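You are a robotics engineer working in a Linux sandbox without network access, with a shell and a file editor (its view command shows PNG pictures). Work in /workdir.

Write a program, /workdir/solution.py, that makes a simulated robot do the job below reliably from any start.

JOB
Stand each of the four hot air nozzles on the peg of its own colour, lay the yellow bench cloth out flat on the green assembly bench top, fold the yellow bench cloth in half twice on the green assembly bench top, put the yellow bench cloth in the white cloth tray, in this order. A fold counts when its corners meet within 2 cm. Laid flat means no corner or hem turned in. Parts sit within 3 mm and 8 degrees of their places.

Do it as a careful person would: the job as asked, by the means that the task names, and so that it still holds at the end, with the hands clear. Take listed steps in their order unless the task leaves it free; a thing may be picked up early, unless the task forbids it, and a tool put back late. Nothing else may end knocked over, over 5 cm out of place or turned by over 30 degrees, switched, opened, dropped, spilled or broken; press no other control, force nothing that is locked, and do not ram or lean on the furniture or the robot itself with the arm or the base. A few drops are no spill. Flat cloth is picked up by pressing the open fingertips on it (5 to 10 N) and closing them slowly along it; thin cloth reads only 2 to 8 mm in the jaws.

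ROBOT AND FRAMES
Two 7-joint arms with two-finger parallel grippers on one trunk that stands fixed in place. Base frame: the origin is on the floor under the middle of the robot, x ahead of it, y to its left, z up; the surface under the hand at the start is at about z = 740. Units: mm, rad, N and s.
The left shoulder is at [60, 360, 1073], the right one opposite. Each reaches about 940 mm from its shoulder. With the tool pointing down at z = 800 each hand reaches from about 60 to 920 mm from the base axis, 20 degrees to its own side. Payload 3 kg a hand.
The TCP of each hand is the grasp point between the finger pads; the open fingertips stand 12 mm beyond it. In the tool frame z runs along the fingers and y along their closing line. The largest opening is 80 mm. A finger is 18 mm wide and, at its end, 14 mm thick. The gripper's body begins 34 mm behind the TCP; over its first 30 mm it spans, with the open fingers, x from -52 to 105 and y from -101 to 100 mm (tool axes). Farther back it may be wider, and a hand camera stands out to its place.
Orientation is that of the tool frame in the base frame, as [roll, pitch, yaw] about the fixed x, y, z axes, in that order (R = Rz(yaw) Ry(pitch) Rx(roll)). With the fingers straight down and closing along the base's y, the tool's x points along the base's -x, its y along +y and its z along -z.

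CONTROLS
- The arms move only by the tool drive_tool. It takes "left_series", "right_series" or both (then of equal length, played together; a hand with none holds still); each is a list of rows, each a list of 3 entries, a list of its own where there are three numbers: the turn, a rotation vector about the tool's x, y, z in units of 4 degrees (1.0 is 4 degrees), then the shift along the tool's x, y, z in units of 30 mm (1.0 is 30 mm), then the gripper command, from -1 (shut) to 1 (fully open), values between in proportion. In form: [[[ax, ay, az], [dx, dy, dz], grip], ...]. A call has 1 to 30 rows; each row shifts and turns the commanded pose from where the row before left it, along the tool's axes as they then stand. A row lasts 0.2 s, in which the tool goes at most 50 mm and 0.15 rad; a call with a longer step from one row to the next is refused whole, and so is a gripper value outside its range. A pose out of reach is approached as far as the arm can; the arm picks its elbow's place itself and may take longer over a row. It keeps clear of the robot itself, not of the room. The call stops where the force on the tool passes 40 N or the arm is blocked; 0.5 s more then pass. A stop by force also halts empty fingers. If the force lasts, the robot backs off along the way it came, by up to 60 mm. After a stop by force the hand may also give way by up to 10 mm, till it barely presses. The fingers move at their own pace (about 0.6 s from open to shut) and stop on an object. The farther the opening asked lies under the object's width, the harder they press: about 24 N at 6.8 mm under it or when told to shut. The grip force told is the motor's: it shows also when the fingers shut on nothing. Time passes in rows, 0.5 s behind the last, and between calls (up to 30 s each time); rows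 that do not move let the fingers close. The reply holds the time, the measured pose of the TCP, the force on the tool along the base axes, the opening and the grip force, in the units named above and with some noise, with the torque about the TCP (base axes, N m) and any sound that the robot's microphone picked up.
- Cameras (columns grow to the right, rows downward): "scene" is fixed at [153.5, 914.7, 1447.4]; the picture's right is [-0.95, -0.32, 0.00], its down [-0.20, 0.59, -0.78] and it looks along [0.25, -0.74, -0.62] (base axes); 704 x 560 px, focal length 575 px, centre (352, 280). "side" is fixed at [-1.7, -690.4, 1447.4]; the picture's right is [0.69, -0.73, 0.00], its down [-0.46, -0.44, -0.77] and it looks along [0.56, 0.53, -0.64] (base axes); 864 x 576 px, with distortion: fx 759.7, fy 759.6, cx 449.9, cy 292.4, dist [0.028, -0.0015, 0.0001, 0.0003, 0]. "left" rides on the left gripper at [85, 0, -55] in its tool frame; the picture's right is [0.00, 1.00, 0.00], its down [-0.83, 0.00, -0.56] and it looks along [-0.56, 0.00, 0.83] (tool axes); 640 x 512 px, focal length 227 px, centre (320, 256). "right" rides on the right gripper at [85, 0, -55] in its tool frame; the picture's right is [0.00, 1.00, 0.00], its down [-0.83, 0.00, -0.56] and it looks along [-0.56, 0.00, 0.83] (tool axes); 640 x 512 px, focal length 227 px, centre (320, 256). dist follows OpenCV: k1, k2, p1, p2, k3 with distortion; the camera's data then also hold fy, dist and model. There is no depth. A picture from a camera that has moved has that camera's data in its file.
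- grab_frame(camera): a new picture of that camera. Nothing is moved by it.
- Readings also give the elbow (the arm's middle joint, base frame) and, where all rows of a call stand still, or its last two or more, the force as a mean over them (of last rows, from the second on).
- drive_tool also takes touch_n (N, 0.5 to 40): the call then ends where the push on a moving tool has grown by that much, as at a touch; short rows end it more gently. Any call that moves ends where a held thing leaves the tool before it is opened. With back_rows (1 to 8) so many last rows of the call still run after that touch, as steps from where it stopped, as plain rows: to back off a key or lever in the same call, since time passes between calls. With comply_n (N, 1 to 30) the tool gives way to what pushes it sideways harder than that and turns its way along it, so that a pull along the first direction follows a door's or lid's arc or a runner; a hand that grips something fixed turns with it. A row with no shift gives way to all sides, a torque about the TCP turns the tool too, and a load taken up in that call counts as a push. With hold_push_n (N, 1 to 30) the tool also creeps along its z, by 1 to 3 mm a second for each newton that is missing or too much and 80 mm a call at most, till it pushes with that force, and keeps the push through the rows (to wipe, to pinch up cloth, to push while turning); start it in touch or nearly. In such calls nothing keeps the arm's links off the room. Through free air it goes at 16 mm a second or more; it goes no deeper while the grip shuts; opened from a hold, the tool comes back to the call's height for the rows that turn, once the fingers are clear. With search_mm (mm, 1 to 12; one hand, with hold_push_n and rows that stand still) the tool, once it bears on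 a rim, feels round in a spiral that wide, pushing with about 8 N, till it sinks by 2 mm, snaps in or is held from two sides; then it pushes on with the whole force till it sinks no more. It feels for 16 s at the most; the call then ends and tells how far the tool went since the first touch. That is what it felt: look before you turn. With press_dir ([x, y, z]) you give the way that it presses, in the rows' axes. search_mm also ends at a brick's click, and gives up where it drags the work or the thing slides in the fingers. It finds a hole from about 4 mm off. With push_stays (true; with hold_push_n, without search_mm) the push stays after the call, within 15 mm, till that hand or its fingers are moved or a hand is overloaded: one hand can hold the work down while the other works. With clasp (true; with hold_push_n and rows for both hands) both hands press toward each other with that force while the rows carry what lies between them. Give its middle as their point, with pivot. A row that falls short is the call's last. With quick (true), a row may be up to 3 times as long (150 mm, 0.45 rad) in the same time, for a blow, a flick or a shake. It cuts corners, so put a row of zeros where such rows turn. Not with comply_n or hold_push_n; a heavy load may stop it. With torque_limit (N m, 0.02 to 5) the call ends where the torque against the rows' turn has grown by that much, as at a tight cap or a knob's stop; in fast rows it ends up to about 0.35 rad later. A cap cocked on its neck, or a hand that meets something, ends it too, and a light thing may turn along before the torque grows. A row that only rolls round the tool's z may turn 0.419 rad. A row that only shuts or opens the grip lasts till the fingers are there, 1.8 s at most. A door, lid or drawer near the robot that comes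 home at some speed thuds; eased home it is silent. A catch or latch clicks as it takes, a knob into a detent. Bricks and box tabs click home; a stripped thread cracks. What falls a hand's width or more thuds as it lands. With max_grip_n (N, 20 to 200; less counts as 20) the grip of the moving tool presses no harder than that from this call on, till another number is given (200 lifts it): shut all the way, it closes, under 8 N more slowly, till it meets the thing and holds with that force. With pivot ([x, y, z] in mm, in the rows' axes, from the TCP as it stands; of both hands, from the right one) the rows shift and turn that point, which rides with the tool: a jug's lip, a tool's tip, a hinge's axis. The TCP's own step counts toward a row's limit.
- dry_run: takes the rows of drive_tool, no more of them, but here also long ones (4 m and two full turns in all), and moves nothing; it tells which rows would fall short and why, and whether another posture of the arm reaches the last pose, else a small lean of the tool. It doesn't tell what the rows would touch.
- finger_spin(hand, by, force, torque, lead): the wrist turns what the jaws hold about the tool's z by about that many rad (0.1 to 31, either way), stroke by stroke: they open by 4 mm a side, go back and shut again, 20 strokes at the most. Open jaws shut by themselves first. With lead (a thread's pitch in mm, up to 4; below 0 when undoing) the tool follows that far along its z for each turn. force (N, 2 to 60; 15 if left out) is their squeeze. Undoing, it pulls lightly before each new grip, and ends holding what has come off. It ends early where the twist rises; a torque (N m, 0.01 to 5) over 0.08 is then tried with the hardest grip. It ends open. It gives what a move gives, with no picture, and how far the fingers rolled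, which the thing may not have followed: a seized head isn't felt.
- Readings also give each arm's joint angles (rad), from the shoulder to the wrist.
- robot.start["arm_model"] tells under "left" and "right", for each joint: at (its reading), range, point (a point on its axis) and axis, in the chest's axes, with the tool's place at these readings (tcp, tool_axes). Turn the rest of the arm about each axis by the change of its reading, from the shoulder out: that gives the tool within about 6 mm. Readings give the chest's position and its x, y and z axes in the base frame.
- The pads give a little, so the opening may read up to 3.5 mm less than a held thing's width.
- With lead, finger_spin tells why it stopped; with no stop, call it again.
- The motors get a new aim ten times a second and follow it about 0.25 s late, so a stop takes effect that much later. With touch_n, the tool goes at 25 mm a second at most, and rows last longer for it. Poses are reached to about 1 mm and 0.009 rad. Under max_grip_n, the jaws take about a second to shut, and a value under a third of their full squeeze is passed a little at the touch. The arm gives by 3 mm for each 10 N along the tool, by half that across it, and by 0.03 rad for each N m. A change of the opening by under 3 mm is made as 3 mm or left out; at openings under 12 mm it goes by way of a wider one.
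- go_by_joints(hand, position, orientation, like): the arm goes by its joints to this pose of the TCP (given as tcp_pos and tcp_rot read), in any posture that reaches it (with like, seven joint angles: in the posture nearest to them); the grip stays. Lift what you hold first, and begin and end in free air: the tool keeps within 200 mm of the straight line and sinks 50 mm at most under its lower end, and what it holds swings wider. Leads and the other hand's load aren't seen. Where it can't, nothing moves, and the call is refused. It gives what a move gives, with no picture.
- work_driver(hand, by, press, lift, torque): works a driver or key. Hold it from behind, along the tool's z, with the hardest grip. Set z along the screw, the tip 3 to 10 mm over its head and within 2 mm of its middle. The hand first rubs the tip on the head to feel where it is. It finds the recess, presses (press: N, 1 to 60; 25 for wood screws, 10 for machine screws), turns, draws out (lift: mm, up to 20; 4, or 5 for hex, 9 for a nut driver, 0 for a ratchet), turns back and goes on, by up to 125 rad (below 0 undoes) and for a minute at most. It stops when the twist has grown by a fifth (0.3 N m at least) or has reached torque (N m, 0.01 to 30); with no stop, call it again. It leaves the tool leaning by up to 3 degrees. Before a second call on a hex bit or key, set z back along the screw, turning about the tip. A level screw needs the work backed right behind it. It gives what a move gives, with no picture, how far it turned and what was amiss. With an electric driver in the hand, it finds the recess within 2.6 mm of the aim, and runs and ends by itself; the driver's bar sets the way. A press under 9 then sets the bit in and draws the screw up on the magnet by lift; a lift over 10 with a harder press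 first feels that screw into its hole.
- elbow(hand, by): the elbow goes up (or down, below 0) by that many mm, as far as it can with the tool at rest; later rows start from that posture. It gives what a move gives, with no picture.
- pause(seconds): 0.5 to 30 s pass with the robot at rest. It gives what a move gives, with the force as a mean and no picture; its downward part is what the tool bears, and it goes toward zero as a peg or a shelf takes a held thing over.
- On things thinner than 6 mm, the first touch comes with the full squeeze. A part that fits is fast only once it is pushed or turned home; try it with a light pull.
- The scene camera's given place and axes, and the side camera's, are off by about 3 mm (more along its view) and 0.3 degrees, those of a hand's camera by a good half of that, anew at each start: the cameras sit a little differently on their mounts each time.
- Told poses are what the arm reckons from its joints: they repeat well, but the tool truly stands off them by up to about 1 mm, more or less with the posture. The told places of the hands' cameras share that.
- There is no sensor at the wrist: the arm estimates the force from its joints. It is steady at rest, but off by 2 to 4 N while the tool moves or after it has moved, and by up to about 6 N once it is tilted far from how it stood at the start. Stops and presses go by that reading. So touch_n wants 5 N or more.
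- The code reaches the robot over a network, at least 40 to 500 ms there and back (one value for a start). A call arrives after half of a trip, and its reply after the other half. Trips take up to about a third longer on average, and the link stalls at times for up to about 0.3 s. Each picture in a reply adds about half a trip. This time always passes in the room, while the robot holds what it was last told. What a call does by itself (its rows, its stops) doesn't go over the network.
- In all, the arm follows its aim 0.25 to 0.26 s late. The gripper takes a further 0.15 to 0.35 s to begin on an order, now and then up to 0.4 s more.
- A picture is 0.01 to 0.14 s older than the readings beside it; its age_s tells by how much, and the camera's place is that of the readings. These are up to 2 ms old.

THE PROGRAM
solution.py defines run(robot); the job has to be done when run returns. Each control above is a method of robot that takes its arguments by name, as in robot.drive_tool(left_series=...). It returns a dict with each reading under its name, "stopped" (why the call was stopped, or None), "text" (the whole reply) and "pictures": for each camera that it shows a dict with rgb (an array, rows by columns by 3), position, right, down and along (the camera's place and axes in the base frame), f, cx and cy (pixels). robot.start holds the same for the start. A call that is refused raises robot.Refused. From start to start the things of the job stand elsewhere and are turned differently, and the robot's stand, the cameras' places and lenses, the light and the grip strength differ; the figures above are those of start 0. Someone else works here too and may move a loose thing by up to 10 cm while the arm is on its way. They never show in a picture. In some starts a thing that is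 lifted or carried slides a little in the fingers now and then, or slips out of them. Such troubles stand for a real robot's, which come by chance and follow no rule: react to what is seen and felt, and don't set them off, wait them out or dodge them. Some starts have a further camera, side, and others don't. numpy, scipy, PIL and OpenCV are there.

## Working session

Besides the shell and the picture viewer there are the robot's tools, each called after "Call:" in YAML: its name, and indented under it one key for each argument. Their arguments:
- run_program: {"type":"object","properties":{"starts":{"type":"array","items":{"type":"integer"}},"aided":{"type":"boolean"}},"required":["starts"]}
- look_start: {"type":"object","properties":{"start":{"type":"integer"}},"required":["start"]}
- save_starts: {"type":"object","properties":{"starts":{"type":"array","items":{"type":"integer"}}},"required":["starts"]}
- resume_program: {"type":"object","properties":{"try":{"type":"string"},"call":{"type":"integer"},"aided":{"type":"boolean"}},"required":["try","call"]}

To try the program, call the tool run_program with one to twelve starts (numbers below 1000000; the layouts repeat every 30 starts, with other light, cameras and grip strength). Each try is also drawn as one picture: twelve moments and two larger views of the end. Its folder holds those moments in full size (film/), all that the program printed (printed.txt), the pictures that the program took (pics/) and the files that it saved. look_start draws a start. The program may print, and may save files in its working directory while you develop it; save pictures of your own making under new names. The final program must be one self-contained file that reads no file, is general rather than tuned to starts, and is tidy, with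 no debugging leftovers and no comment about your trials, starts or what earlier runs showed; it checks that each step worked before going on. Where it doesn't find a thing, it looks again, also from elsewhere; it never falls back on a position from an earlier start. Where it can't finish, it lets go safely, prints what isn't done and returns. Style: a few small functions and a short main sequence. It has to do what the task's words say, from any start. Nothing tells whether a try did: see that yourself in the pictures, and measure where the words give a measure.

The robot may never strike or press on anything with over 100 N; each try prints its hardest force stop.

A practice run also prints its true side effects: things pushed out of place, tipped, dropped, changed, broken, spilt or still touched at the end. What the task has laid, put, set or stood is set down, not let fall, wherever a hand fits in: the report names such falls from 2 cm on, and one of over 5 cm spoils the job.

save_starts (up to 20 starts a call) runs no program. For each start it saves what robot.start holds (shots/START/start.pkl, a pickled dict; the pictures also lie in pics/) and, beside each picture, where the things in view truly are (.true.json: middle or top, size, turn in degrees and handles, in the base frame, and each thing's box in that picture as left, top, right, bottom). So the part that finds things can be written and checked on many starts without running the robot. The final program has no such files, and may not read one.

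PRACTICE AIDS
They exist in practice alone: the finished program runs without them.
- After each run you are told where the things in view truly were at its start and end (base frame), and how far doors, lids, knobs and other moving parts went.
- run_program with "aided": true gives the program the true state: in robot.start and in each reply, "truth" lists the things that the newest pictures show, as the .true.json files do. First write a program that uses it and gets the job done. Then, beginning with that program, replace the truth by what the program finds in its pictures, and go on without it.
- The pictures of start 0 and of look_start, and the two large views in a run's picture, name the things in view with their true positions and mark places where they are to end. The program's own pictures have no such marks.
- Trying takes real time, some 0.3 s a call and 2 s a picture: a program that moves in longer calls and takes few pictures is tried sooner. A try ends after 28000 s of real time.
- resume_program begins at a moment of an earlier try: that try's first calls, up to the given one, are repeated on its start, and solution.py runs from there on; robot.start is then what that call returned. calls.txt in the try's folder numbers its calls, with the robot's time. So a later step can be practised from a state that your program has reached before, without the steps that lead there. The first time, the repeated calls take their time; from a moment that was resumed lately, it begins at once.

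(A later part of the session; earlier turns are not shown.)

```bash
cd /workdir; cat src/x44.py
```

```text
def hem_at(rig,p,way,offs=(-27,27)):
    v=rig.look('right'); s=np.arange(-25,45,0.5); out=[]
    for o in offs:
        line=at_height(p,741.5)+s[:,None]*way+o*np.cross(UP,way); out.append(s[np.argmax(v.sample(v.cloth.astype(np.float32),line)>0.5)])
    print('hem',*out,end=' '); return at_height(p+max(out)*way,TOUCH_Z)
def peel4(rig,lane,patch,first=6,back=50,b=8,jaw=40,more=2,spring=7,over=4,j2=22):
    l=middle_grips(patch,12)['left'].pose.but(jaw=jaw); e=middle_grips(patch,0)['right'].pose.but(jaw=jaw); way=unit(l.p-e.p); t=bearing(way)-90; m=(l.p+e.p)/2
    s=lambda tag:snap(rig,tag,t,m)
    hover(rig,{'right':e.moved(first*way)})
    e0=hem_at(rig,e.p,way); r=e.but(p=e0+first*way)
    rig.go('right',r.at_height(760,step=8),touch_n=12)
    shut(rig,'right')
    q=r.moved(back*way,jaw=0,step=12).at_height(759)
    rig.go('right',r.at_height(770,jaw=0,step=8),q.at_height(770),q,*[q.but(jaw=26)]*2,q.at_height(780,jaw=26),e.but(p=e0+8*way).at_height(780))
    e1=hem_at(rig,e.p,way); g=e.but(p=e1+(b-9)*way)
    rig.go('right',g.at_height(759,step=8)); s('at'); shut(rig,'right'); s('lower')
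    a=g.at_height(757,jaw=0); q=q.moved(-spring*way)
    rig.go('right',a,*[a.but(jaw=26)]*2,a.at_height(782,jaw=26,step=13),q.at_height(782,jaw=32,step=25),q.at_height(758,jaw=32,step=8)); s('again')
    q=q.at_height(758); rig.go('right',q,q,q.at_height(778),r.moved(-over*way,jaw=0,step=12).at_height(778)); s('fore')
    g=e.but(p=e1+7*way,jaw=j2)
    hover(rig,{'left':l}); rig.go('left',l.at_height(760,step=8))
    a=rig.aim['right'].at_height(768); rig.go('right',a,*[a.but(jaw=j2)]*2,g.at_height(759,step=5)); s('over')
    shut(rig,'right',5); s('got'); shut(rig,'left')
    return finish(rig,lane,t,more)
def peel5(rig,lane,patch,first=6,back=40,b=8,jaw=40,more=2,j2=14,deep=5,end=6,dpush=5):
    l=middle_grips(patch,12)['left'].pose.but(jaw=jaw); e=middle_grips(patch,0)['right'].pose.but(jaw=jaw); way=unit(l.p-e.p); t=bearing(way)-90; m=(l.p+e.p)/2
    s=lambda tag:snap(rig,tag,t,m)
    hover(rig,{'left':l,'right':e.moved(first*way)}); rig.go('left',l.at_height(760,step=8),touch_n=12); shut(rig,'left')
    e0=hem_at(rig,e.p,way); r=e.but(p=e0+first*way)
    rig.go('right',r.at_height(760,step=8),touch_n=12)
    shut(rig,'right')
    q=r.moved(back*way,jaw=0,step=12).at_height(759)
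    rig.go('right',r.at_height(770,jaw=0,step=8),q.at_height(770),q,*[q.but(jaw=26)]*2,q.at_height(780,jaw=26),e.but(p=e0+8*way).at_height(780))
    e1=hem_at(rig,e.p,way); g=e.but(p=e1+(b-9)*way)
    rig.go('right',g.at_height(759,step=8)); s('at'); shut(rig,'right'); s('lower')
    a=g.at_height(757,jaw=0); q=e.but(p=e0+(back+deep)*way,jaw=j2,step=14)
    rig.go('right',a,*[a.but(jaw=j2)]*2,a.at_height(766,jaw=j2),q.at_height(766),q.at_height(760)); s('again')
    a=rig.aim['right']; z=a.moved((end-back-deep)*way,step=6); rig.go('right',*[a]*4,z,z,hold_push_n=dpush); s('dragged'); print(rig.reading['left_force'],rig.reading['right_force'])
    rig.go('right',*[rig.aim['right'].but(jaw=0)]*3,hold_push_n=dpush); s('got')
    return finish(rig,lane,t,more)
def peel6(rig,lane,patch,first=6,back=62,b=10,jaw=40,more=2,spring=5,over=3,j2=24,zr=764):
    l=middle_grips(patch,12)['left'].pose.but(jaw=jaw); e=middle_grips(patch,0)['right'].pose.but(jaw=jaw); way=unit(l.p-e.p); t=bearing(way)-90; m=(l.p+e.p)/2
    l=edged(l,l.p-6*way,0,740).at_height(TOUCH_Z) if 0 else l
    s=lambda tag:snap(rig,tag,t,m)
    hover(rig,{'left':l,'right':e.moved(first*way)}); rig.go('left',l.at_height(760,step=8),touch_n=12); shut(rig,'left')
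    rig.go('left',rig.aim['left'].moved(8*UP),rig.aim['left'].moved(8*UP,tilt=15))
    e0=hem_at(rig,e.p,way); r=e.but(p=e0+first*way)
    rig.go('right',r.at_height(760,step=8),touch_n=12)
    shut(rig,'right')
    q=r.moved(back*way,jaw=0,step=14).at_height(761)
    rig.go('right',r.at_height(770,jaw=0,step=8),q.at_height(770),q,*[q.but(jaw=26)]*2,q.at_height(782,jaw=26),e.but(p=e0+8*way).at_height(780))
    e1=hem_at(rig,e.p,way); g=e.but(p=e1+(b-9)*way)
    rig.go('right',g.at_height(759,step=8)); s('at'); shut(rig,'right')
    a=g.at_height(759,jaw=0); q=q.moved(-spring*way)
    rig.go('right',a,*[a.but(jaw=22)]*2,a.at_height(786,jaw=22,step=14),q.at_height(786,jaw=32,step=25),q.at_height(zr,jaw=32,step=8)); s('again')
    q=q.at_height(zr); rig.go('right',q,q,q.at_height(776)); s('up')
    rig.go('right',r.moved(-over*way,jaw=0,step=12).at_height(776)); s('fore'); print(rig.reading['left_force'],rig.reading['right_force'])
    g=e.but(p=e1+6*way,jaw=j2)
    a=rig.aim['right'].at_height(768); rig.go('right',a,*[a.but(jaw=j2)]*2,g.at_height(757,step=5)); s('over')
    rig.go('right',*[rig.aim['right'].but(jaw=0)]*3); s('got')
    return finish(rig,lane,t,more)
def peel7(rig,lane,patch,first=4,back=36,b=7,jaw=40,more=0,slope=35):
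    l=middle_grips(patch,12)['left'].pose.but(jaw=jaw); e=middle_grips(patch,0)['right'].pose.but(jaw=jaw); way=unit(l.p-e.p); t=bearing(way)-90; m=(l.p+e.p)/2
    s=lambda tag:snap(rig,tag,t,m)
    hover(rig,{'left':l,'right':e.moved(first*way)})
    e0=hem_at(rig,e.p,way); r=e.but(p=e0+first*way)
    rig.go('right',r.at_height(760,step=8),touch_n=12)
    shut(rig,'right')
    q=r.moved(back*way,jaw=0,step=14).at_height(760)
    rig.go('right',r.at_height(770,jaw=0,step=8),q.at_height(770),q,*[q.but(jaw=26)]*2,q.at_height(782,jaw=26),e.but(p=e0+8*way).at_height(780))
    e1=hem_at(rig,e.p,way); g=e.but(p=e1+(b-9)*way)
    rig.move({'left':[l.at_height(760,step=8)],'right':[g.at_height(759,step=8)]}); s('at'); shut(rig,'right'); shut(rig,'left'); s('both')
    hold(rig, {hand: [rig.aim[hand].moved(25 * UP, step=13)] for hand in HANDS}); rig.aim |= {hand: rig.measured(hand) for hand in HANDS}
    middle, span, turn = hand_line(rig); s('25')
    carry_line(rig, span+more, [at_height(middle, 930)], turn, 30); s('hung')
    L,R=rig.aim['left'],rig.aim['right']; c,n=np.cos(np.radians(slope)),np.sin(np.radians(slope)); d=(span+more)*(1-c)/2
    hold(rig,{'left':[L.moved((span+more)*n*UP-d*way,step=25)],'right':[R.moved(d*way,step=25)]}); s('slope')
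    A={h:rig.aim[h] for h in HANDS}
    hold(rig,{h:[A[h].moved(k*UP) for k in (22,0,22,0,22,0)] for h in HANDS}); s('shaken')
    hold(rig,{'left':[L.but(step=25)],'right':[R.but(step=25)]}); s('level')
    places = landing(lane.point(280, 15, 765), heading(30), 150, 50)
    carry_line(rig, span+more, places, 30, 30)
    release(rig, HANDS, 8 * heading(30)); patch=find_cloth(rig,lane); rel('fold2',patch)
def peel8(rig,lane,patch,first=6,back=66,b=10,jaw=40,more=2,spring=3,over=8,j2=24,zr=772,zf=782):
    l=middle_grips(patch,12)['left'].pose.but(jaw=jaw); e=middle_grips(patch,0)['right'].pose.but(jaw=jaw); way=unit(l.p-e.p); t=bearing(way)-90; m=(l.p+e.p)/2
    s=lambda tag:snap(rig,tag,t,m)
    rig.go('left',l.at_height(900).moved(90*way)); hover(rig,{'right':e.moved(first*way)})
    e0=hem_at(rig,e.p,way); r=e.but(p=e0+first*way)
    rig.go('right',r.at_height(760,step=8),touch_n=12)
    shut(rig,'right')
    q=r.moved(back*way,jaw=0,step=14).at_height(768)
    rig.go('right',r.at_height(772,jaw=0,step=8),q.at_height(772),q,*[q.but(jaw=26)]*2,q.at_height(792,jaw=26,step=14),e.but(p=e0+8*way).at_height(785))
    e1=hem_at(rig,e.p,way); g=e.but(p=e1+(b-9)*way)
    rig.go('right',g.at_height(759,step=8)); shut(rig,'right')
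    a=g.at_height(759,jaw=0); q=q.moved(-spring*way)
    rig.go('right',a,*[a.but(jaw=20)]*2,a.at_height(792,jaw=20,step=14),q.at_height(792,jaw=40,step=25),q.at_height(zr,jaw=40,step=8)); s('again')
    q=q.at_height(zr); rig.go('right',q,q,q,q.at_height(zf)); s('up')
    rig.go('right',r.moved(-over*way,jaw=0,step=12).at_height(zf)); s('fore')
    e2=hem_at(rig,e.p,way); g=e.but(p=e2+8*way,jaw=j2)
    a=rig.aim['right'].at_height(770); rig.go('right',a,*[a.but(jaw=j2)]*2,g.at_height(757,step=5)); s('over')
    rig.go('right',*[rig.aim['right'].but(jaw=0)]*3); s('got')
    l=l.moved(e2-e1); hover(rig,{'left':l}); rig.go('left',l.at_height(760,step=8)); shut(rig,'left')
    return finish(rig,lane,t,more)
```

```bash
cd /workdir; for i in 23 24 25 27 28 29 30 31 33 34 35; do echo "== x$i"; grep -n "^def " src/x$i.py | cut -c1-170; done; for i in 36 38 39 40 41 42 43; do echo "== x$i"; grep -n "^def " src/x$i.py | cut -c1-170; done; cat src/d_cloth_see.py
```

```text
== x23
1:def wipe(rig, hand, pin, start, end, jaw=0):
10:def wipe_corner(rig,patch,corner):
14:def spread(rig, lane, direction, span):
22:def experiment(rig,lane,patch):
== x24
1:def plough(rig, strokes):
11:def experiment(rig,lane,patch):
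== x25
1:def dab(rig,hand,place,o,rows,back=0):
5:def experiment(rig,lane,patch):
== x27
2:def pinch2(rig,grips,stop,rise,rows,snapper):
12:def fold2(rig,lane,patch,ahead=0,jaw=80,push=20,inset=8,z=790,x=290,way=W,drag=50,stop=18,rise=7,rows=6):
22:def experiment(rig,lane,patch):
25:def rel(tag,patch):
28:def stow_b(rig,lane,patch,off=0,drag=15,depth=34):
37:def stow_c(rig,lane,patch,drag=10,depth=34):
46:def experiment(rig,lane,patch):
== x28
2:def film(rig,lane,patch,ahead=0,inset=4,jaw=80,push=20,stops=(52,27,0),first=0):
17:def experiment(rig,lane,patch):
== x29
2:def rel(tag,patch):
5:def finish(rig,lane,t,span=None):
12:def ridge(rig,lane,patch,first=815,jaw=38,inset=30,push=12,lin=10,fwd=14):
22:def side(rig,lane,patch,depth=34,roll=1.5,push=14):
29:def experiment(rig,lane,patch):
31:def peel(rig,lane,patch,back=15,first=12,second=0,rise=5,lin=12,push=7):
44:def knead(rig,lane,patch,inset=12,push=7,jaw=36,n=3,ahead=0):
== x30
2:def rel(tag,patch):
5:def kpinch(rig,grips,need,pushes,snapper=None,cam='right'):
17:def fold2(rig,lane,patch,inset=12):
25:def stow2(rig,lane,patch,inset=29,off=0,jaw=36,pushes=(7,5,10,14),need=5.5):
36:def experiment(rig,lane,patch):
38:def epinch(rig,hand,grip,need,tries):
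46:def stow3(rig,lane,patch,depth=32,roll=2,off=0,tries=(7,7,12),need=3.3):
57:def stow4(rig,lane,patch,depth=32,roll=2,tries=(7,7,12),need=3.3,lift=803):
66:def experiment(rig,lane,patch):
68:def stow5(rig,lane,patch,depth=32,roll=2,tries=(7,7,12),need=3.3,h=880,diag=False,full=False):
== x31
1:def snapc(rig,tag,turn):
5:def trailer(p0,f0,p1,f1,L=160,n=12):
12:def stow6(rig,lane,patch,s=0,h=803,low=775,L=160,snaps=(4,8),step=25,slope=0.7,depth=32):
== x33
1:def seps(rig):
5:def tipped(p,tilt):
7:def probe(rig,lane,patch,kinds):
== x34
1:def fold4(rig,lane,patch,first=2,back=15,tilt=15,jaw=36,j1=36,more=3,push=7,pre=0,ret=0):
12:def fold5(rig,lane,patch,first=5,back=12,tilt=22,jaw=36,j1=36,more=3,push=7,rejaw=24,rez=757,inset=11,regrip=True):
== x35
1:def edge_grip(hand, place, out, depth=22, roll=2):
5:def valley(rig,lane,patch,depth=22,roll=2,inset=18,push=10,arch=0.75,over=0,endz=762,sh=12,jaw=32,more=0):
== x36
1:def slidefold(rig,lane,patch,inset=12,jaws=(36,33,30,26,20,0,0),v=-6,push=10,more=3,jaw=36):
== x38
1:def slowfold(rig,lane,patch,inset=8,jaw=72,lj=72,push=14,stops=(56,36,14),more=3,ahead=0,dj=3.2):
== x39
1:def towfold(rig,lane,patch,inset=12,jaw=40,lj=40,push=10,lift=25,lead=6,v=5,jaws=(40,40,36.5,33,29,24,0,0),more=3,ahead=0):
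== x40
1:def edge_pose(pose,place,tilt,**k):
3:def tipof(pose): return pose.p+pose.axes@(9,0,12)
4:def backfold(rig,lane,patch,g=5,back=14,tilt=22,jaw=38,lj=38,push=9,re=14,ret=12,more=3,ahead=0,p0=5):
== x41
1:def walk(rig,lane,patch,n=4,jaw=40,stop=14,push=7,more=3,inset=12,ljaw=40,first=12):
== x42
1:def peel2(rig,lane,patch,d=98,D=25,b=7,tilt=28,jaw=40,more=-1,rise=6,over=0):
== x43
1:def edged(e,place,tilt,z):
3:def hem_at(rig,p,way):
6:def peel3(rig,lane,patch,first=6,back=27,b=4,tilt=20,jaw=40,more=2,j2=14,deep=26,drag=19,dpush=5):


# ---------------------------------------------------------------- finding the cloth and the tray

CLOTH_LONG, CLOTH_SHORT = 420.0, 300.0
TRAY_LONG, TRAY_SHORT, TRAY_RIM_Z, TRAY_FLOOR_Z = 285.0, 215.0, 770.0, 744.0
MAP_ORIGIN = vec(200, -450, BENCH_Z + 2)
MAP = MAP_ORIGIN + np.moveaxis(np.indices((850, 1100, 1))[..., 0], 0, -1)


class Box(NamedTuple):
    long: float
    short: float
    turn: float


class Patch:
    """The cloth as it shows on the bench: its cells and its outline, both a millimetre apart."""

    def __init__(self, mask):
        columns, rows = cv2.findContours(mask.astype(np.uint8), cv2.RETR_EXTERNAL, cv2.CHAIN_APPROX_NONE)[0][0][:, 0].T
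        outline = ndimage.gaussian_filter1d(MAP[rows, columns], 1.5, axis=0, mode="wrap")
        run = np.cumsum(np.linalg.norm(outline - np.roll(outline, 1, 0), axis=1))
        self.outline = outline[np.searchsorted(run, np.arange(run[-1]))]
        self.cells = MAP[mask]
        self.middle = self.cells.mean(0)
        self.share = len(self.cells) / (CLOTH_LONG * CLOTH_SHORT)

    @cached_property
    def box(self):
        """The smallest rectangle round the cloth, with the bearing of its long side."""
        _, (first, second), turn = cv2.minAreaRect(self.outline[:, :2].astype(np.float32))
        return Box(max(first, second), min(first, second), wrap(turn + 90 * (second > first), 0, 180))

    def extreme(self, direction):
        reach = self.outline @ direction
        return self.outline[reach > reach.max() - 1].mean(0)

    @cached_property
    def quad(self):
        """The outermost places towards the box's four corners, as [near, far] by [right, left]."""
        return vec(*([self.extreme(heading(self.box.turn + angle)) for angle in end] for end in ((-135, 135), (-45, 45))))

    def bluntness(self, corner):
        """How far a corner lies inside the point where the two sides next to it would meet."""
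        ways = [way * np.sign((corner - self.middle) @ way) for way in (heading(self.box.turn), heading(self.box.turn + 90))]
        reaches = [(self.edge(corner - 55 * one - 55 * other, one) - corner) @ one for one, other in (ways, ways[::-1])]
        return sum(reaches) / np.sqrt(2)

    def edge(self, start, direction):
        """Where a line from inside leaves the cloth."""
        offsets = self.outline - start
        ahead = offsets[(np.abs(np.cross(offsets, direction)[:, 2]) < 12) & (offsets @ direction > 0)] @ direction
        return start + ahead.sum() / max(len(ahead), 1) * direction

    def sharpest(self, index):
        """The index of the outline's most pointed place near this one."""
        before, here, after = (self.outline.take(index + np.arange(-12, 13) + shift, 0, mode="wrap") for shift in (-25, 0, 25))
        return (index - 12 + np.linalg.norm(before + after - 2 * here, axis=1).argmax()) % len(self.outline)

    def legs(self, index):
        """The ways that the outline takes from its point of this index, forwards and backwards."""
        return [unit(np.subtract(*self.outline.take(index + way * np.array([50, 8]), 0, mode="wrap"))) for way in (1, -1)]

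    def sides(self):
        """Each side's flaw as a straight, whole hem, its bearing from the middle, and its ends for the right and left hand."""
        (near_right, near_left), (far_right, far_left) = self.quad
        for direction, right, left in ((0, far_right, far_left), (180, near_right, near_left),
                                       (90, near_left, far_left), (-90, far_right, near_right)):
            gaps = np.linalg.norm(np.linspace(right, left, 20)[:, None] - self.outline, axis=-1).min(1)
            whole = CLOTH_LONG if direction % 180 else CLOTH_SHORT
            out = heading(self.box.turn + direction)
            ends = [end + 0.7 * np.clip(self.bluntness(end) - 3, 0, 20) * out for end in (right, left)]
            yield gaps.max() + abs(length(left - right) - (whole - 5)), direction, *ends

    def flaps(self):
        """Where something may be turned in: the edge, the way out there and the flap's depth."""
        for turn, whole, count in ((self.box.turn, CLOTH_LONG, 2), (self.box.turn + 90, CLOTH_SHORT, 3)):
            way, offsets = heading(turn), self.cells @ heading(turn + 90)
            for offset in np.linspace(offsets.min() + 32, offsets.max() - 32, count):
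                strip = self.cells[np.abs(offsets - offset) < 1]
                first, last = strip[np.argsort(strip @ way)[[0, -1]]]
                if length(last - first) < whole - 15:
                    yield from ((first, -way, 26), (last, way, 26))
        yield from self.ears()

    def ears(self):
        for corner, angle in zip(self.quad.reshape(4, 3), (-135, 135, -45, 45)):
            if 7 < self.bluntness(corner) < 50:
                yield corner, heading(self.box.turn + angle), max(self.bluntness(corner), 18)

    def is_flat(self):
        taut = self.box.long > CLOTH_LONG - 2 and all(flaw < 13 for flaw, *_ in self.sides())
        return taut and self.is_folded(0) and not any(self.flaps())

    def is_folded(self, folds):
        """Whether the outline is that of the cloth lying flat after so many folds, with nothing turned in or astray."""
        long, short = (CLOTH_LONG, CLOTH_SHORT, CLOTH_LONG / 2, CLOTH_SHORT / 2)[folds:folds + 2]
        lengths = np.linalg.norm(self.quad[1] - self.quad[0], axis=-1)
        widths = np.linalg.norm(self.quad[:, 1] - self.quad[:, 0], axis=-1)
        full = lengths.min() > long - 15 and widths.min() > short - 15 and self.share > 0.965 / 2 ** folds
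        return full and self.box.long < long + 18 and self.box.short < short + (15, 13, 14)[folds]


def cloth_patch(view):
    """The largest patch of cloth in the view, or None."""
    mask = view.sample(view.cloth.astype(np.float32), MAP) > 0.5
    count, labels, stats, _ = cv2.connectedComponentsWithStats(mask.astype(np.uint8))
    areas = stats[1:, cv2.CC_STAT_AREA]
    return Patch(labels == 1 + areas.argmax()) if count > 1 and areas.max() > 3000 else None


class Tray(NamedTuple):
    """The tray's middle and the bearing of its long side."""
    x: float
    y: float
    turn: float

    def point(self, x, y, z):
        return vec(self.x, self.y, z) + x * heading(self.turn) + y * heading(self.turn + 90)

    def holds(self, patch):
        """Whether the cloth lies inside the rim and still has the size that two folds gave it."""
        offsets = (patch.outline - self.point(0, 0, 0)) @ vec(heading(self.turn), heading(self.turn + 90)).T
        inside = (np.abs(offsets) < (TRAY_LONG / 2 + 4, TRAY_SHORT / 2 + 4)).all()
        return inside and patch.share > 0.235 and patch.box.long < CLOTH_LONG / 2 + 20 and patch.box.short < CLOTH_SHORT / 2 + 16

    def rim(self, margin=0.0):
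        """Places all round the rim, so far outside it."""
        corners = vec([1, 1], [1, -1], [-1, -1], [-1, 1], [1, 1]) * (TRAY_LONG / 2 + margin, TRAY_SHORT / 2 + margin)
        local = np.concatenate([np.linspace(a, b, 24, endpoint=False) for a, b in zip(corners, corners[1:])])
        return vec(self.x, self.y, TRAY_RIM_Z) + local @ vec(heading(self.turn), heading(self.turn + 90))


def fit_tray(view):
    """The tray, if the view shows a white rim of its size with darker or coloured things outside."""
    red, green, blue = np.moveaxis(view.logs, -1, 0)
    level = np.median(red[view.bench]) if view.bench.any() else np.inf
    white = np.clip(np.minimum.reduce([red - level - 0.35, red - green + 0.13, blue - green + 0.35]) / 0.1, -1, 1)

    def score(guesses, margins=(4, 12)):
        rims = vec(*([Tray(*guess).rim(sign * margin) for sign in (-1, 1) for margin in margins] for guess in guesses))
        inside, outside = np.split(view.sample(white, rims), 2, axis=1)
        return (inside - outside).mean((1, 2)) / 2

    _, _, stats, middles = cv2.connectedComponentsWithStats((white > 0).astype(np.uint8))
    places = view.on_level(middles[1:][stats[1:, cv2.CC_STAT_AREA] > 3000], TRAY_RIM_Z)
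    guesses = [(x + dx, y + dy, turn) for x, y, _ in places for dx, dy in product((-30, 0, 30), repeat=2) for turn in range(-90, 90, 15)]
    if not guesses:
        return None
    rough, _ = climb(lambda g: score(g, (8, 20, 35)), vec(*guesses), vec(20, 20, 8), -np.inf, np.inf)
    best, match = climb(score, rough[None], vec(8, 8, 3), -np.inf, np.inf)
    return Tray(best[0], best[1], wrap(best[2], 0, 180)) if match > 0.55 else None
```

```bash
cd /workdir; cat src/dbg.py src/x7.py src/x14.py src/x37.py; cat pf.py; ls runs 2>/dev/null | tail -3; ls | head -80
```

```text
# ---- development only
import time, pickle, json, traceback
T0=time.time(); LOG=open('log.txt','w'); SPY=None
def log(*a): print(*a,file=LOG,flush=True)
def why(t):
    if not t: return ''
    for k,v in (('changed by as much','TOUCH'),('left the tool','LEFT-TOOL'),('passed its limit','FORCE-STOP'),('it sank','SANK')):
        if k in t: return v+t[10:18]
    return t[:120]
def short(x):
    if isinstance(x,np.ndarray): return str(np.round(x,2 if abs(x).max()<1.01 else 1).tolist()) if x.size<=24 else f'arr{x.shape}'
    if isinstance(x,(float,np.floating)): return f'{x:.1f}'
    if isinstance(x,dict): return '{'+', '.join(f'{k}:{short(v)}' for k,v in x.items())+'}'
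    if isinstance(x,(list,tuple)): return (type(x).__name__ if hasattr(x,'_fields') else '')+'('+', '.join(map(short,x))+')'
    if isinstance(x,(str,int,bool,np.bool_,np.integer,type(None))): return str(x)
    return type(x).__name__
def trace(*names):
    for n in names:
        def wrapf(f,n=n):
            def g(*a,**k):
                r=f(*a,**k); log(f'   > {n}',*[short(x) for x in a if isinstance(x,str)],'=',short(r)[:600]); return r
            return g
        globals()[n]=wrapf(globals()[n])
def where(): return ' < '.join(f'{f.name}:{f.lineno}' for f in traceback.extract_tb(__import__('sys').exc_info()[2])[::-1] if f.name not in('g','run'))
class Spy:
    cloth_on=False; noz_on=False
    def __init__(s,robot):
        global SPY; SPY=s
        s.r=robot; s.Refused=robot.Refused; s.start=robot.start; s.truth={}; s.n=0
        if 'left_tcp_pos' not in s.start: s.start=robot.pause(seconds=0.5)
        s.last=s.start; s.note(robot.start)
    def note(s,rep):
        for t in rep.get('truth') or []: s.truth[t['name']]=t
    def __getattr__(s,name):
        f=getattr(s.r,name)
        def call(**kw):
            rep=f(**kw); s.n+=1; s.note(rep)
            if name=='grab_frame':
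                tr=rep.get('truth') or []
                log(f"[{time.time()-T0:4.0f}] #{s.n} pic {kw['camera']}",*[f"cloth {np.array(t['own_corners']).astype(int).tolist()} {t['lies_open']}" for t in tr if 'own_corners' in t and s.cloth_on],*[f"{t['name'][:3]} {np.array(t['centre']).astype(int).tolist()} t{t['tilt']}" for t in tr if t['name'].endswith('nozzle') and s.noz_on])
                if tr: json.dump(tr,open(f'truth_{s.n:03d}.json','w'))
            elif name=='dry_run':
                if 'every row is in reach' not in rep: log(f"#{s.n} dry:",rep['text'][:200].replace('\n',' '))
            else:
                s.last=rep
                hands=[h for h in HANDS if h+'_series' in kw or kw.get('hand')==h] or HANDS
                ex={k:v for k,v in rep.items() if k not in('stopped','text','t','truth','pictures','stops so far') and not k.startswith(('stopped in','left_','right_','chest','left joints','right joints'))}
                log(f"[{time.time()-T0:4.0f}] #{s.n} t={rep['t']} {name[:5]} {why(rep.get('stopped'))}",*[f"|{h[0]} {rep[h+'_tcp_pos']} F{rep[h+'_force']} o{rep[h+'_opening']} q{np.round(rep[h+'_joint angles'],1).tolist()}" for h in hands],ex or '')
            return rep
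        return call
import sys
def announce(*names):
    for n in names:
        def wrapf(f,n=n):
            def g(*a,**k):
                log(f"STEP {n} t={SPY.last['t']} #{SPY.n}",*[short(x) for x in a if isinstance(x,(str,int,float))]); return f(*a,**k)
            return g
        globals()[n]=wrapf(globals()[n])
def meet():
    t=SPY.truth.get('yellow bench cloth')
    if not t or 'own_corners' not in t: return ''
    c=np.array(t['own_corners']); d=np.linalg.norm(c[:,None]-c,axis=-1)[np.triu_indices(4,1)]
    return 'meet '+str(np.sort(d).round().astype(int).tolist())
_fc,_pd=find_cloth,put_down
def find_cloth(rig,lane):
    SPY.cloth_on=True; SPY.noz_on=False
    p=_fc(rig,lane)
    log('   SEE box',short(np.array(p.box)),'mid',short(p.middle[:2]),'area',len(p.cells),'blunt','/'.join(str(round(p.bluntness(c))) for c in p.quad.reshape(4,3)),'flaw','/'.join(str(round(s[0])) for s in p.sides()),'L',short(np.linalg.norm(p.quad[1]-p.quad[0],axis=-1)),'W',short(np.linalg.norm(p.quad[:,1]-p.quad[:,0],axis=-1)),[i for i in range(3) if p.is_folded(i)],'FLAT'*int(p.is_flat()),meet(),SPY.truth.get('yellow bench cloth',{}).get('lies_open'))
    if SPY.last['t']>CAP: raise Trouble('cap')
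    return p
def put_down(*a):
    if sys.exc_info()[0]: log('SLIPPED',where())
    return _pd(*a)
trace('find_rack','find_nozzle','look_closely','best_grasp','lower_until_touch','put_aside')
announce('rack_nozzles','put_cloth_away','take_diagonal','take_short_hem','spread','sweep_open','smooth','fold_once','fold_again','stow','withdraw')
_fl=find_lane
def find_lane(rig,site):
    l=_fl(rig,site); log('   NOTE lane',short(l[:3])); return l
_tt=take_tip
def take_tip(rig,*a):
    h=_tt(rig,*a); log('   NOTE',h[0]+str(round(hand_line(rig)[1]) if rig.holds(OTHER[h]) else '')); return h
_pi=pinch
def pinch(rig,grips):
    try: _pi(rig,grips)
    finally: log('   NOTE','p'+'+'.join(f"{g.pose.jaw:.0f}:{rig.opening(h):.0f}" for h,g in grips.items()))
CAP=9999; NOZ=True
_rn=rack_nozzles
def rack_nozzles(rig,site): return _rn(rig,site) if NOZ else site
final_run=run
def run(robot):
    spy=Spy(robot); spy.noz_on=True
    try: final_run(spy)
    except Exception: log(traceback.format_exc()); print(traceback.format_exc()[-400:])
def fold(rig, grips, hang, end, direction,_f=fold):
    _f(rig,grips,hang,end,direction)
def nip(rig,hand,grip,_f=nip):
    n=SPY.n
    try: _f(rig,hand,grip)
    finally: log('   NOTE',f"{hand[0]}{rig.opening(hand)}"+'*'*(SPY.n-n-1))
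def pinch(rig,grips): _pi(rig,grips)
STAGE=[0]
def corners(tag,t,m,rig):
    c=np.array(SPY.truth['yellow bench cloth']['own_corners'])
    log('   NOTE',tag+str(((c-at_height(m,740))@vec(heading(t),heading(t+90),UP).T).round().astype(int).tolist()))
def on_lower_hem(rig,grip,_f=on_lower_hem):
    g=_f(rig,grip); STAGE[0]=2; log('   NOTE',f"corr{(g.pose.p-grip.pose.p)@heading(g.pose.yaw):.1f} tilt{g.pose.tilt}")
    STAGE[1:]=[g.pose.yaw-90,g.pose.p+g.pose.axes@(9,0,12)]
    if AIDED: corners('at',*STAGE[1:],rig)
    return g
def nip(rig,hand,grip,_f=nip):
    if STAGE[0]==2 and hand=='right': rig.look('right')
    _f(rig,hand,grip)
    if STAGE[0]==2 and hand=='right':
        rig.look('right'); p=rig.measured('right'); log('   NOTE',f"off{(p.p+p.axes@(9,0,12)-STAGE[2])@heading(p.yaw):.1f} z{p.p[2]}")
        if AIDED: corners('got',*STAGE[1:],rig)
def release(rig,hands,*a,_f=release,**k):
    if STAGE[0]==2: rig.look('right')
    _f(rig,hands,*a,**k); STAGE[0]=0
def find_cloth(rig,lane,_f=find_cloth):
    p=_f(rig,lane)
    if AIDED and p.share<0.3 and p.share>0.23: corners('c',wrap(p.box.turn+90,45,180),np.mean(SPY.truth['yellow bench cloth']['own_corners'],0),rig)
    return p
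AIDED=True; FOLDS=[0]
def lay_flat(rig,lane,patch,_f=lay_flat):
    if FOLDS[0]>=MAXF: raise Trouble('enough')
    return _f(rig,lane,patch)
def fold_again(rig,lane,grips,_f=fold_again):
    FOLDS[0]+=1; _f(rig,lane,grips)
MAXF=1
# python3 pf.py RUNS n [y0,y1,x0,x1] scale : last n right-camera pictures of each run, cropped
from dev import *
I=[];L=[];n=int(sys.argv[2]); y0,y1,x0,x1=eval(sys.argv[3]) if len(sys.argv)>3 else (200,440,230,410); sc=float(sys.argv[4]) if len(sys.argv)>4 else 1.6
cam=os.environ.get('CAM','right')
for run in sys.argv[1].split(','):
    run=os.path.basename(glob.glob(f'runs/{run}*')[0])
    for f in [f for f in pics(run) if cam in os.path.basename(f)][-n:]:
        im=cv2.imread(f)[y0:y1,x0:x1].astype(np.float32); im=(255*(im/255)**0.6).astype(np.uint8)
        I.append(cv2.resize(im,None,fx=sc,fy=sc,interpolation=cv2.INTER_CUBIC)); L.append(run[:3]+' '+os.path.basename(f)[:5])
montage(I,'view/a.png',int(os.environ.get('COLS',n)),labels=L)
131_start3
132_start3
133_start3
__pycache__
allp.py
an1.py
cc.py
cs.py
csum.sh
cv.py
cz.py
dev.py
ed.py
f1.py
f2.py
fing.py
gp.py
hz.py
lay.py
lg.sh
lock
log.txt
mk.sh
mk4.sh
mk5.sh
mk6.sh
mock.py
mock2.py
mont.py
nsum.sh
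pf.py
pics
pz.py
runs
shots
solution.py
src
start0
summ.py
t1.py
t2.py
t3.py
t4.py
t5.py
tow.py
tv.py
view
vis.py
z.py
```

```bash
cd /workdir; cat src/x35.py; sed -n 12,51p src/x29.py; cat src/x42.py; grep -l "valley" runs/*/printed.txt | head; for f in $(grep -l "valley\|^side" runs/*/printed.txt); do echo $f; cat $f | cut -c1-200 | head -12; done
```

```text
def edge_grip(hand, place, out, depth=22, roll=2):
    jaw = depth + 10
    pose = Pose(at_height(place - (depth - jaw / 2) * out, TOUCH_Z), bearing(out) + OUTWARD[hand], roll=-SIDE[hand] * roll, jaw=jaw)
    return Grip(pose, (2 - jaw / 2) * out)
def valley(rig,lane,patch,depth=22,roll=2,inset=18,push=10,arch=0.75,over=0,endz=762,sh=12,jaw=32,more=0):
    t=patch.box.turn; out=heading(t); mid=patch.middle; s=lambda tag:snap(rig,tag,t,mid)
    grips={}; ends={}
    for hand in HANDS:
        aside=SIDE[hand]*heading(t+90)
        far=patch.edge(patch.edge(mid+110*out,aside)-inset*aside,out); near=patch.edge(patch.edge(mid-110*out,aside)-inset*aside,-out)
        grips[hand]=edge_grip(hand,far,out,depth,roll); ends[hand]=near+(depth-2-over)*out
    hover(rig,{h:g.pose for h,g in grips.items()}); s('at')
    rig.move({hand: [grip.pose.at_height(760, step=8)] for hand, grip in grips.items()}, touch_n=12)
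    for hand in ('right','left'):
        pose=rig.aim[hand]; g=grips[hand]
        rig.go(hand, *[pose] * 4, *(pose.moved(min(row / 4, 1) * g.slide, jaw=0) for row in range(1, 7)), hold_push_n=push)
    s('got')
    paths={}
    for hand in HANDS:
        a=rig.aim[hand]; b=at_height(ends[hand],endz); R=length(b-a.p)/2
        paths[hand]=[a.but(p=a.p+(b-a.p)*(1-np.cos(w))/2+arch*R*np.sin(w)*UP,roll=0,step=20) for w in np.radians(np.linspace(0,180,13)[1:])]
    rig.move({h:p[:4] for h,p in paths.items()}); s('up')
    rig.move({h:p[4:] for h,p in paths.items()}); s('down')
    release(rig,HANDS,-sh*out,jaw); patch=find_cloth(rig,lane); rel('fold2',patch); return patch
def ridge(rig,lane,patch,first=815,jaw=38,inset=30,push=12,lin=10,fwd=14):
    l=middle_grips(patch,lin,0,jaw=38,push=12)['left']; r=middle_grips(patch,inset,0,jaw=jaw,push=push)['right']
    t=bearing(l.pose.p-r.pose.p)-90; m=(l.pose.p+r.pose.p)/2; span=length(l.pose.p-r.pose.p)
    s=lambda tag:snap(rig,tag,t,m)
    rig.move({'left':[l.pose.at_height(850)],'right':[r.pose.at_height(850).moved(-30*heading(t+90))]})
    pinch(rig,{'left':l}); rig.go('left',rig.aim['left'].at_height(first,step=12,tilt=12).moved(-fwd*heading(t+90)))
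    rig.go('right',r.pose.at_height(770)); s('open')
    pinch(rig,{'right':r}); s('got')
    rig.go('right',rig.aim['right'].at_height(first,step=15))
    return finish(rig,lane,t,span-2)
def side(rig,lane,patch,depth=34,roll=1.5,push=14):
    l=middle_grips(patch,10,0,jaw=38,push=12)['left']; e=middle_grips(patch,0,0)['right'].pose.p; way=unit(l.pose.p-e)
    t=bearing(way)-90; r=edge_grip(e,way,depth,t); r=r._replace(pose=r.pose.but(roll=np.sign(r.pose.roll)*roll),push=push); l=l._replace(pose=l.pose.but(tilt=12))
    s=lambda tag:snap(rig,tag,t,hand_line(rig)[0])
    rig.move({'right':[r.pose.at_height(850)]}); hover(rig,{'right':r.pose}); rig.go('right',r.pose.at_height(760,step=8)); s('open')
    pinch(rig,{'right':r}); s('got')
    rig.go('right',rig.aim['right'].at_height(810,step=12)); s('up')
def experiment(rig,lane,patch):
    f,v=V[variant()]; print(f.__name__,v); f(rig,lane,patch,**v)
def peel(rig,lane,patch,back=15,first=12,second=0,rise=5,lin=12,push=7):
    G=middle_grips(patch,first,0); l=middle_grips(patch,lin,0,jaw=38)['left']; r=G['right']; way=unit(l.pose.p-r.pose.p); t=bearing(way)-90; m=(l.pose.p+r.pose.p)/2
    s=lambda tag:snap(rig,tag,t,m)
    hover(rig,{'left':l.pose,'right':r.pose})
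    rig.go('right',r.pose.at_height(760,step=8),touch_n=12)
    rig.go('right',*[rig.aim['right']]*5,*[rig.aim['right'].but(jaw=0)]*3,hold_push_n=7)
    p=r.pose.at_height(754+rise,jaw=0,step=5)
    rig.go('right',p,p.moved(back*way),p.moved(back*way,jaw=36),p.moved(back*way,jaw=36),p.moved((second-first)*way,jaw=36),p.moved((second-first)*way,jaw=36)); s('peeled')
    grips={'left':l,'right':r._replace(pose=r.pose.moved((second-first)*way),slide=0*way)}
    rig.move({hand: [grip.pose.at_height(760, step=8)] for hand, grip in grips.items()}, touch_n=12)
    rig.move({hand: [rig.aim[hand]] * 5 + [rig.aim[hand].moved(share * grip.slide, jaw=0) for share in (0.5, 1, 1)] for hand, grip in grips.items()}, hold_push_n=push)
    rig.move({hand: [rig.aim[hand].moved(25 * UP, step=13,jaw=0)] for hand in grips}); rig.aim |= {hand: rig.measured(hand) for hand in grips}; s('got')
    return finish(rig,lane,t)
def knead(rig,lane,patch,inset=12,push=7,jaw=36,n=3,ahead=0):
    r=middle_grips(patch,inset,ahead,jaw=jaw)['right']; l=middle_grips(patch,12,0)['left']; way=unit(l.pose.p-r.pose.p); t=bearing(way)-90; m=(l.pose.p+r.pose.p)/2
    s=lambda tag:snap(rig,tag,t,m)
    hover(rig,{'right':r.pose}); rig.go('right',r.pose.at_height(760,step=8),touch_n=12)
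    for k in range(n):
        rig.go('right',*[rig.aim['right']]*4,*[rig.aim['right'].but(jaw=0)]*2,hold_push_n=push); rig.go('right',*[rig.aim['right']]*2); s('shut')
        if k<n-1: rig.go('right',*[rig.aim['right'].but(jaw=jaw)]*3); s('open')
    rig.go('right',rig.aim['right'].moved(25*UP,step=13)); s('up')
def peel2(rig,lane,patch,d=98,D=25,b=7,tilt=28,jaw=40,more=-1,rise=6,over=0):
    l=middle_grips(patch,12)['left'].pose.but(jaw=jaw); e=middle_grips(patch,0)['right'].pose.but(jaw=jaw); way=unit(l.p-e.p); t=bearing(way)-90; m=(l.p+e.p)/2
    s=lambda tag:snap(rig,tag,t,m)
    u=l.but(tilt=tilt); u=u.but(p=e.p+d*way-u.axes@(9,0,12)); u=u.at_height(u.touching(BENCH_Z).p[2])
    u=u.but(p=at_height(u.p,BENCH_Z+9*np.sin(np.radians(tilt))+12*np.cos(np.radians(tilt))))
    hover(rig,{'left':u,'right':e.moved(-25*way)})
    rig.go('left',u.moved(8*UP,step=8),touch_n=12); shut(rig,'left'); s('upper')
    a=rig.aim['left']; rig.go('left',a.moved(rise*UP,step=6),a.moved(rise*UP+D*way,step=8))
    rig.go('right',e.at_height(775)); s('back')
    P=cloth_patch(rig.look('right')); edge=P.edge(e.p+15*way,-way); print('edge',((edge-e.p)@way).round(1))
    g=e.but(p=at_height(edge+(b-9)*way,TOUCH_Z))
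    rig.go('right',g.at_height(759,step=8)); s('at'); shut(rig,'right'); s('lower')
    rig.go('right',rig.aim['right'].moved(2*UP))
    rig.go('left',a.moved(rise*UP-over*way,step=8)); s('fore')
    q=rig.aim['left']; rig.go('left',q.but(jaw=20),q.but(jaw=20),q.moved(22*UP,jaw=20,step=12),l.at_height(780,step=25),l.at_height(760,step=8)); s('left'); shut(rig,'left')
    return finish(rig,lane,t,more)
runs/118_start3/printed.txt
runs/091_start16/printed.txt
side {}
open [[136,-45,1],[-161,-39,1],[-161,-44,2],[136,-47,3]] 79.9 43.9
got [[121,-60,3],[-149,-55,1],[-140,-61,1],[124,-63,5]] 79.9 3.0
up [[104,-67,1],[-135,-60,1],[-111,-67,1],[105,-69,2]] 79.9 3.0
runs/118_start3/printed.txt
valley {}
at [[-148,-97,1],[150,-101,3],[151,-103,8],[-146,-101,3]] 31.6 32.1
got [[-144,-99,1],[147,-100,3],[131,-103,12],[-140,-104,3]] 2.4 1.6
up [[-144,-99,1],[137,-45,2],[65,-104,91],[-140,-104,3]] 2.4 1.6
down [[-144,-99,0],[9,6,17],[-132,-101,14],[-141,-103,1]] 2.4 1.6
fold2 [216. 179. -62.] [[-32,-27,1],[116,82,19],[-55,-24,9],[-29,-31,3]] meet [6, 24, 27, 184, 185, 201]
```

```bash
cd /workdir; cat runs/132_start3/printed.txt | cut -c1-220; echo; cat runs/125_start3/printed.txt | cut -c1-200; cat f1.py; python3 f1.py 'runs/1[01]*' 2>&1 | tail -30
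```

```text
peel7 {}
hem 3.5 3.5 hem 6.0 7.5 at [[-144,-91,1],[147,-96,4],[118,-108,9],[-118,-98,5]] 39.7 40.0
both [[-129,-95,1],[131,-100,4],[113,-105,6],[-112,-97,3]] 1.9 2.7
25 [[-129,-95,2],[128,-97,4],[109,-103,7],[-112,-97,4]] 1.9 2.7
hung [[-10,-89,43],[14,-94,44],[31,-82,55],[-13,-76,52]] 1.9 2.7
slope [[-6,-14,66],[11,-8,64],[21,25,87],[-28,30,85]] 1.9 2.7
shaken [[-6,-13,66],[3,-8,63],[14,25,87],[-27,30,86]] 1.9 2.7
level [[-1,-96,43],[7,-98,44],[17,-83,46],[-13,-78,46]] 1.9 2.7
fold2 [213. 158. -62.] [[-1,-7,9],[2,-8,1],[8,1,1],[-8,14,6]] meet [9, 11, 14, 21, 22, 25]

peel2 {}
upper [[-146,-87,2],[149,-94,4],[138,-94,8],[-130,-94,4]] 2.4 40.0
back [[-146,-87,2],[149,-94,4],[118,-94,8],[-119,-90,5]] 2.4 40.0
edge 5.5
at [[-146,-87,2],[149,-94,4],[118,-94,8],[-119,-90,5]] 2.4 40.0
lower [[-128,-99,1],[131,-103,4],[104,-102,9],[-107,-96,5]] 2.4 2.7
fore [[-128,-99,1],[131,-103,4],[104,-102,9],[-107,-96,5]] 2.4 2.7
left [[-128,-99,1],[131,-103,4],[104,-102,8],[-107,-96,5]] 39.7 2.7
hung [[-14,-90,46],[6,-100,47],[13,-79,36],[-17,-92,66]] 3.5 2.7
fold2 [215. 159. -60.] [[-2,-4,8],[-1,-5,1],[-8,13,1],[12,-4,8]] meet [7, 14, 14, 20, 20, 27]
import glob,re,json,sys,numpy as np
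for d in sorted(glob.glob('runs/'+(sys.argv[1] if len(sys.argv)>1 else '*'))):
    try: L=open(d+'/log.txt').read().split('\n')
    except: continue
    step=''; c=None
    for l in L:
        if l.startswith('STEP'): step=l.split()[1]
        m=re.search(r'#(\d+) pic left cloth (\[\[.*\]\])',l)
        if m: n=int(m[1])
        if l.startswith('   SEE') and step=='fold_once' and 'meet' in l:
            step=''
            b=eval(re.search(r'box (\[.*?\])',l)[1])
            try: t=[x for x in json.load(open(f'{d}/truth_{n:03d}.json')) if 'own_corners' in x][0]
            except Exception as e: continue
            c=np.array(t['own_corners']); a=np.radians(b[2]); u=np.array([np.cos(a),np.sin(a),0]); o=np.array([np.sin(a),-np.cos(a),0])
            i=np.argsort(c@u); out=[]
            for pr in (i[:2],i[2:]):
                lo,up=pr[np.argsort(c[pr,2])]; out.append((int(round((c[lo]-c[up])@o)),int(round((c[lo]-c[up])@u)),int(c[lo,2]-740),int(c[up,2]-740)))
            print(d[5:],n,b,out)
```

```bash
cd /workdir; python3 f1.py 'runs/*' 2>&1 | tail -30; python3 f1.py '*' | tail -40
```

```text
036_start10 131 [307.6, 212.2, 29.5] [(-4, -8, 1, 1), (-4, -5, 1, 1)]
045_start19 69 [307.9, 215.0, 30.3] [(8, -7, 1, 11), (-6, 5, 2, 6)]
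045_start7 58 [307.9, 212.6, 31.4] [(1, -15, 1, 16), (-1, -5, 1, 4)]
051_start4 110 [303.9, 211.3, 29.9] [(-3, -6, 1, 2), (-4, 1, 1, 5)]
063_start10 153 [305.0, 213.1, 30.2] [(7, -14, 1, 16), (-1, 3, 1, 9)]
063_start20 131 [304.8, 213.9, 30.0] [(-2, -1, 1, 2), (-3, -1, 1, 2)]
063_start22 115 [303.7, 211.1, 29.7] [(-8, -4, 1, 6), (-1, 3, 1, 11)]
088_start16 61 [301.5, 215.2, 29.2] [(-5, -1, 1, 2), (-3, -1, 1, 3)]
088_start19 75 [420.7, 306.3, -5.9] [(294, -23, 3, 10), (293, 13, 1, 3)]
088_start19 105 [419.3, 313.2, 3.1] [(292, -22, 1, 1), (-293, -20, 1, 1)]
088_start19 135 [305.9, 216.1, 29.6] [(1, 0, 1, 11), (1, 3, 1, 7)]
088_start3 94 [304.3, 212.2, 29.9] [(-5, -2, 1, 3), (-3, -1, 3, 8)]
088_start7 96 [304.7, 215.1, 30.3] [(-3, -3, 6, 11), (-4, 1, 1, 7)]
111_start36 264 [303.2, 212.9, 30.5] [(-5, -3, 1, 5), (-4, -3, 6, 11)]
111_start40 273 [304.3, 216.3, 30.0] [(-2, -4, 1, 12), (-2, -1, 1, 2)]
111_start42 220 [302.4, 212.1, 29.4] [(-2, -1, 5, 7), (1, 3, 4, 11)]
111_start54 272 [303.7, 210.9, 29.4] [(-5, -7, 1, 1), (-5, -2, 1, 1)]
120_start22 154 [313.2, 212.0, 29.8] [(-7, -20, 1, 7), (13, -17, 1, 6)]
120_start3 151 [312.0, 212.2, 30.1] [(6, -23, 1, 18), (13, -14, 2, 8)]
120_start7 108 [304.9, 228.8, 29.8] [(29, -3, 1, 7), (30, -2, 3, 5)]
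```

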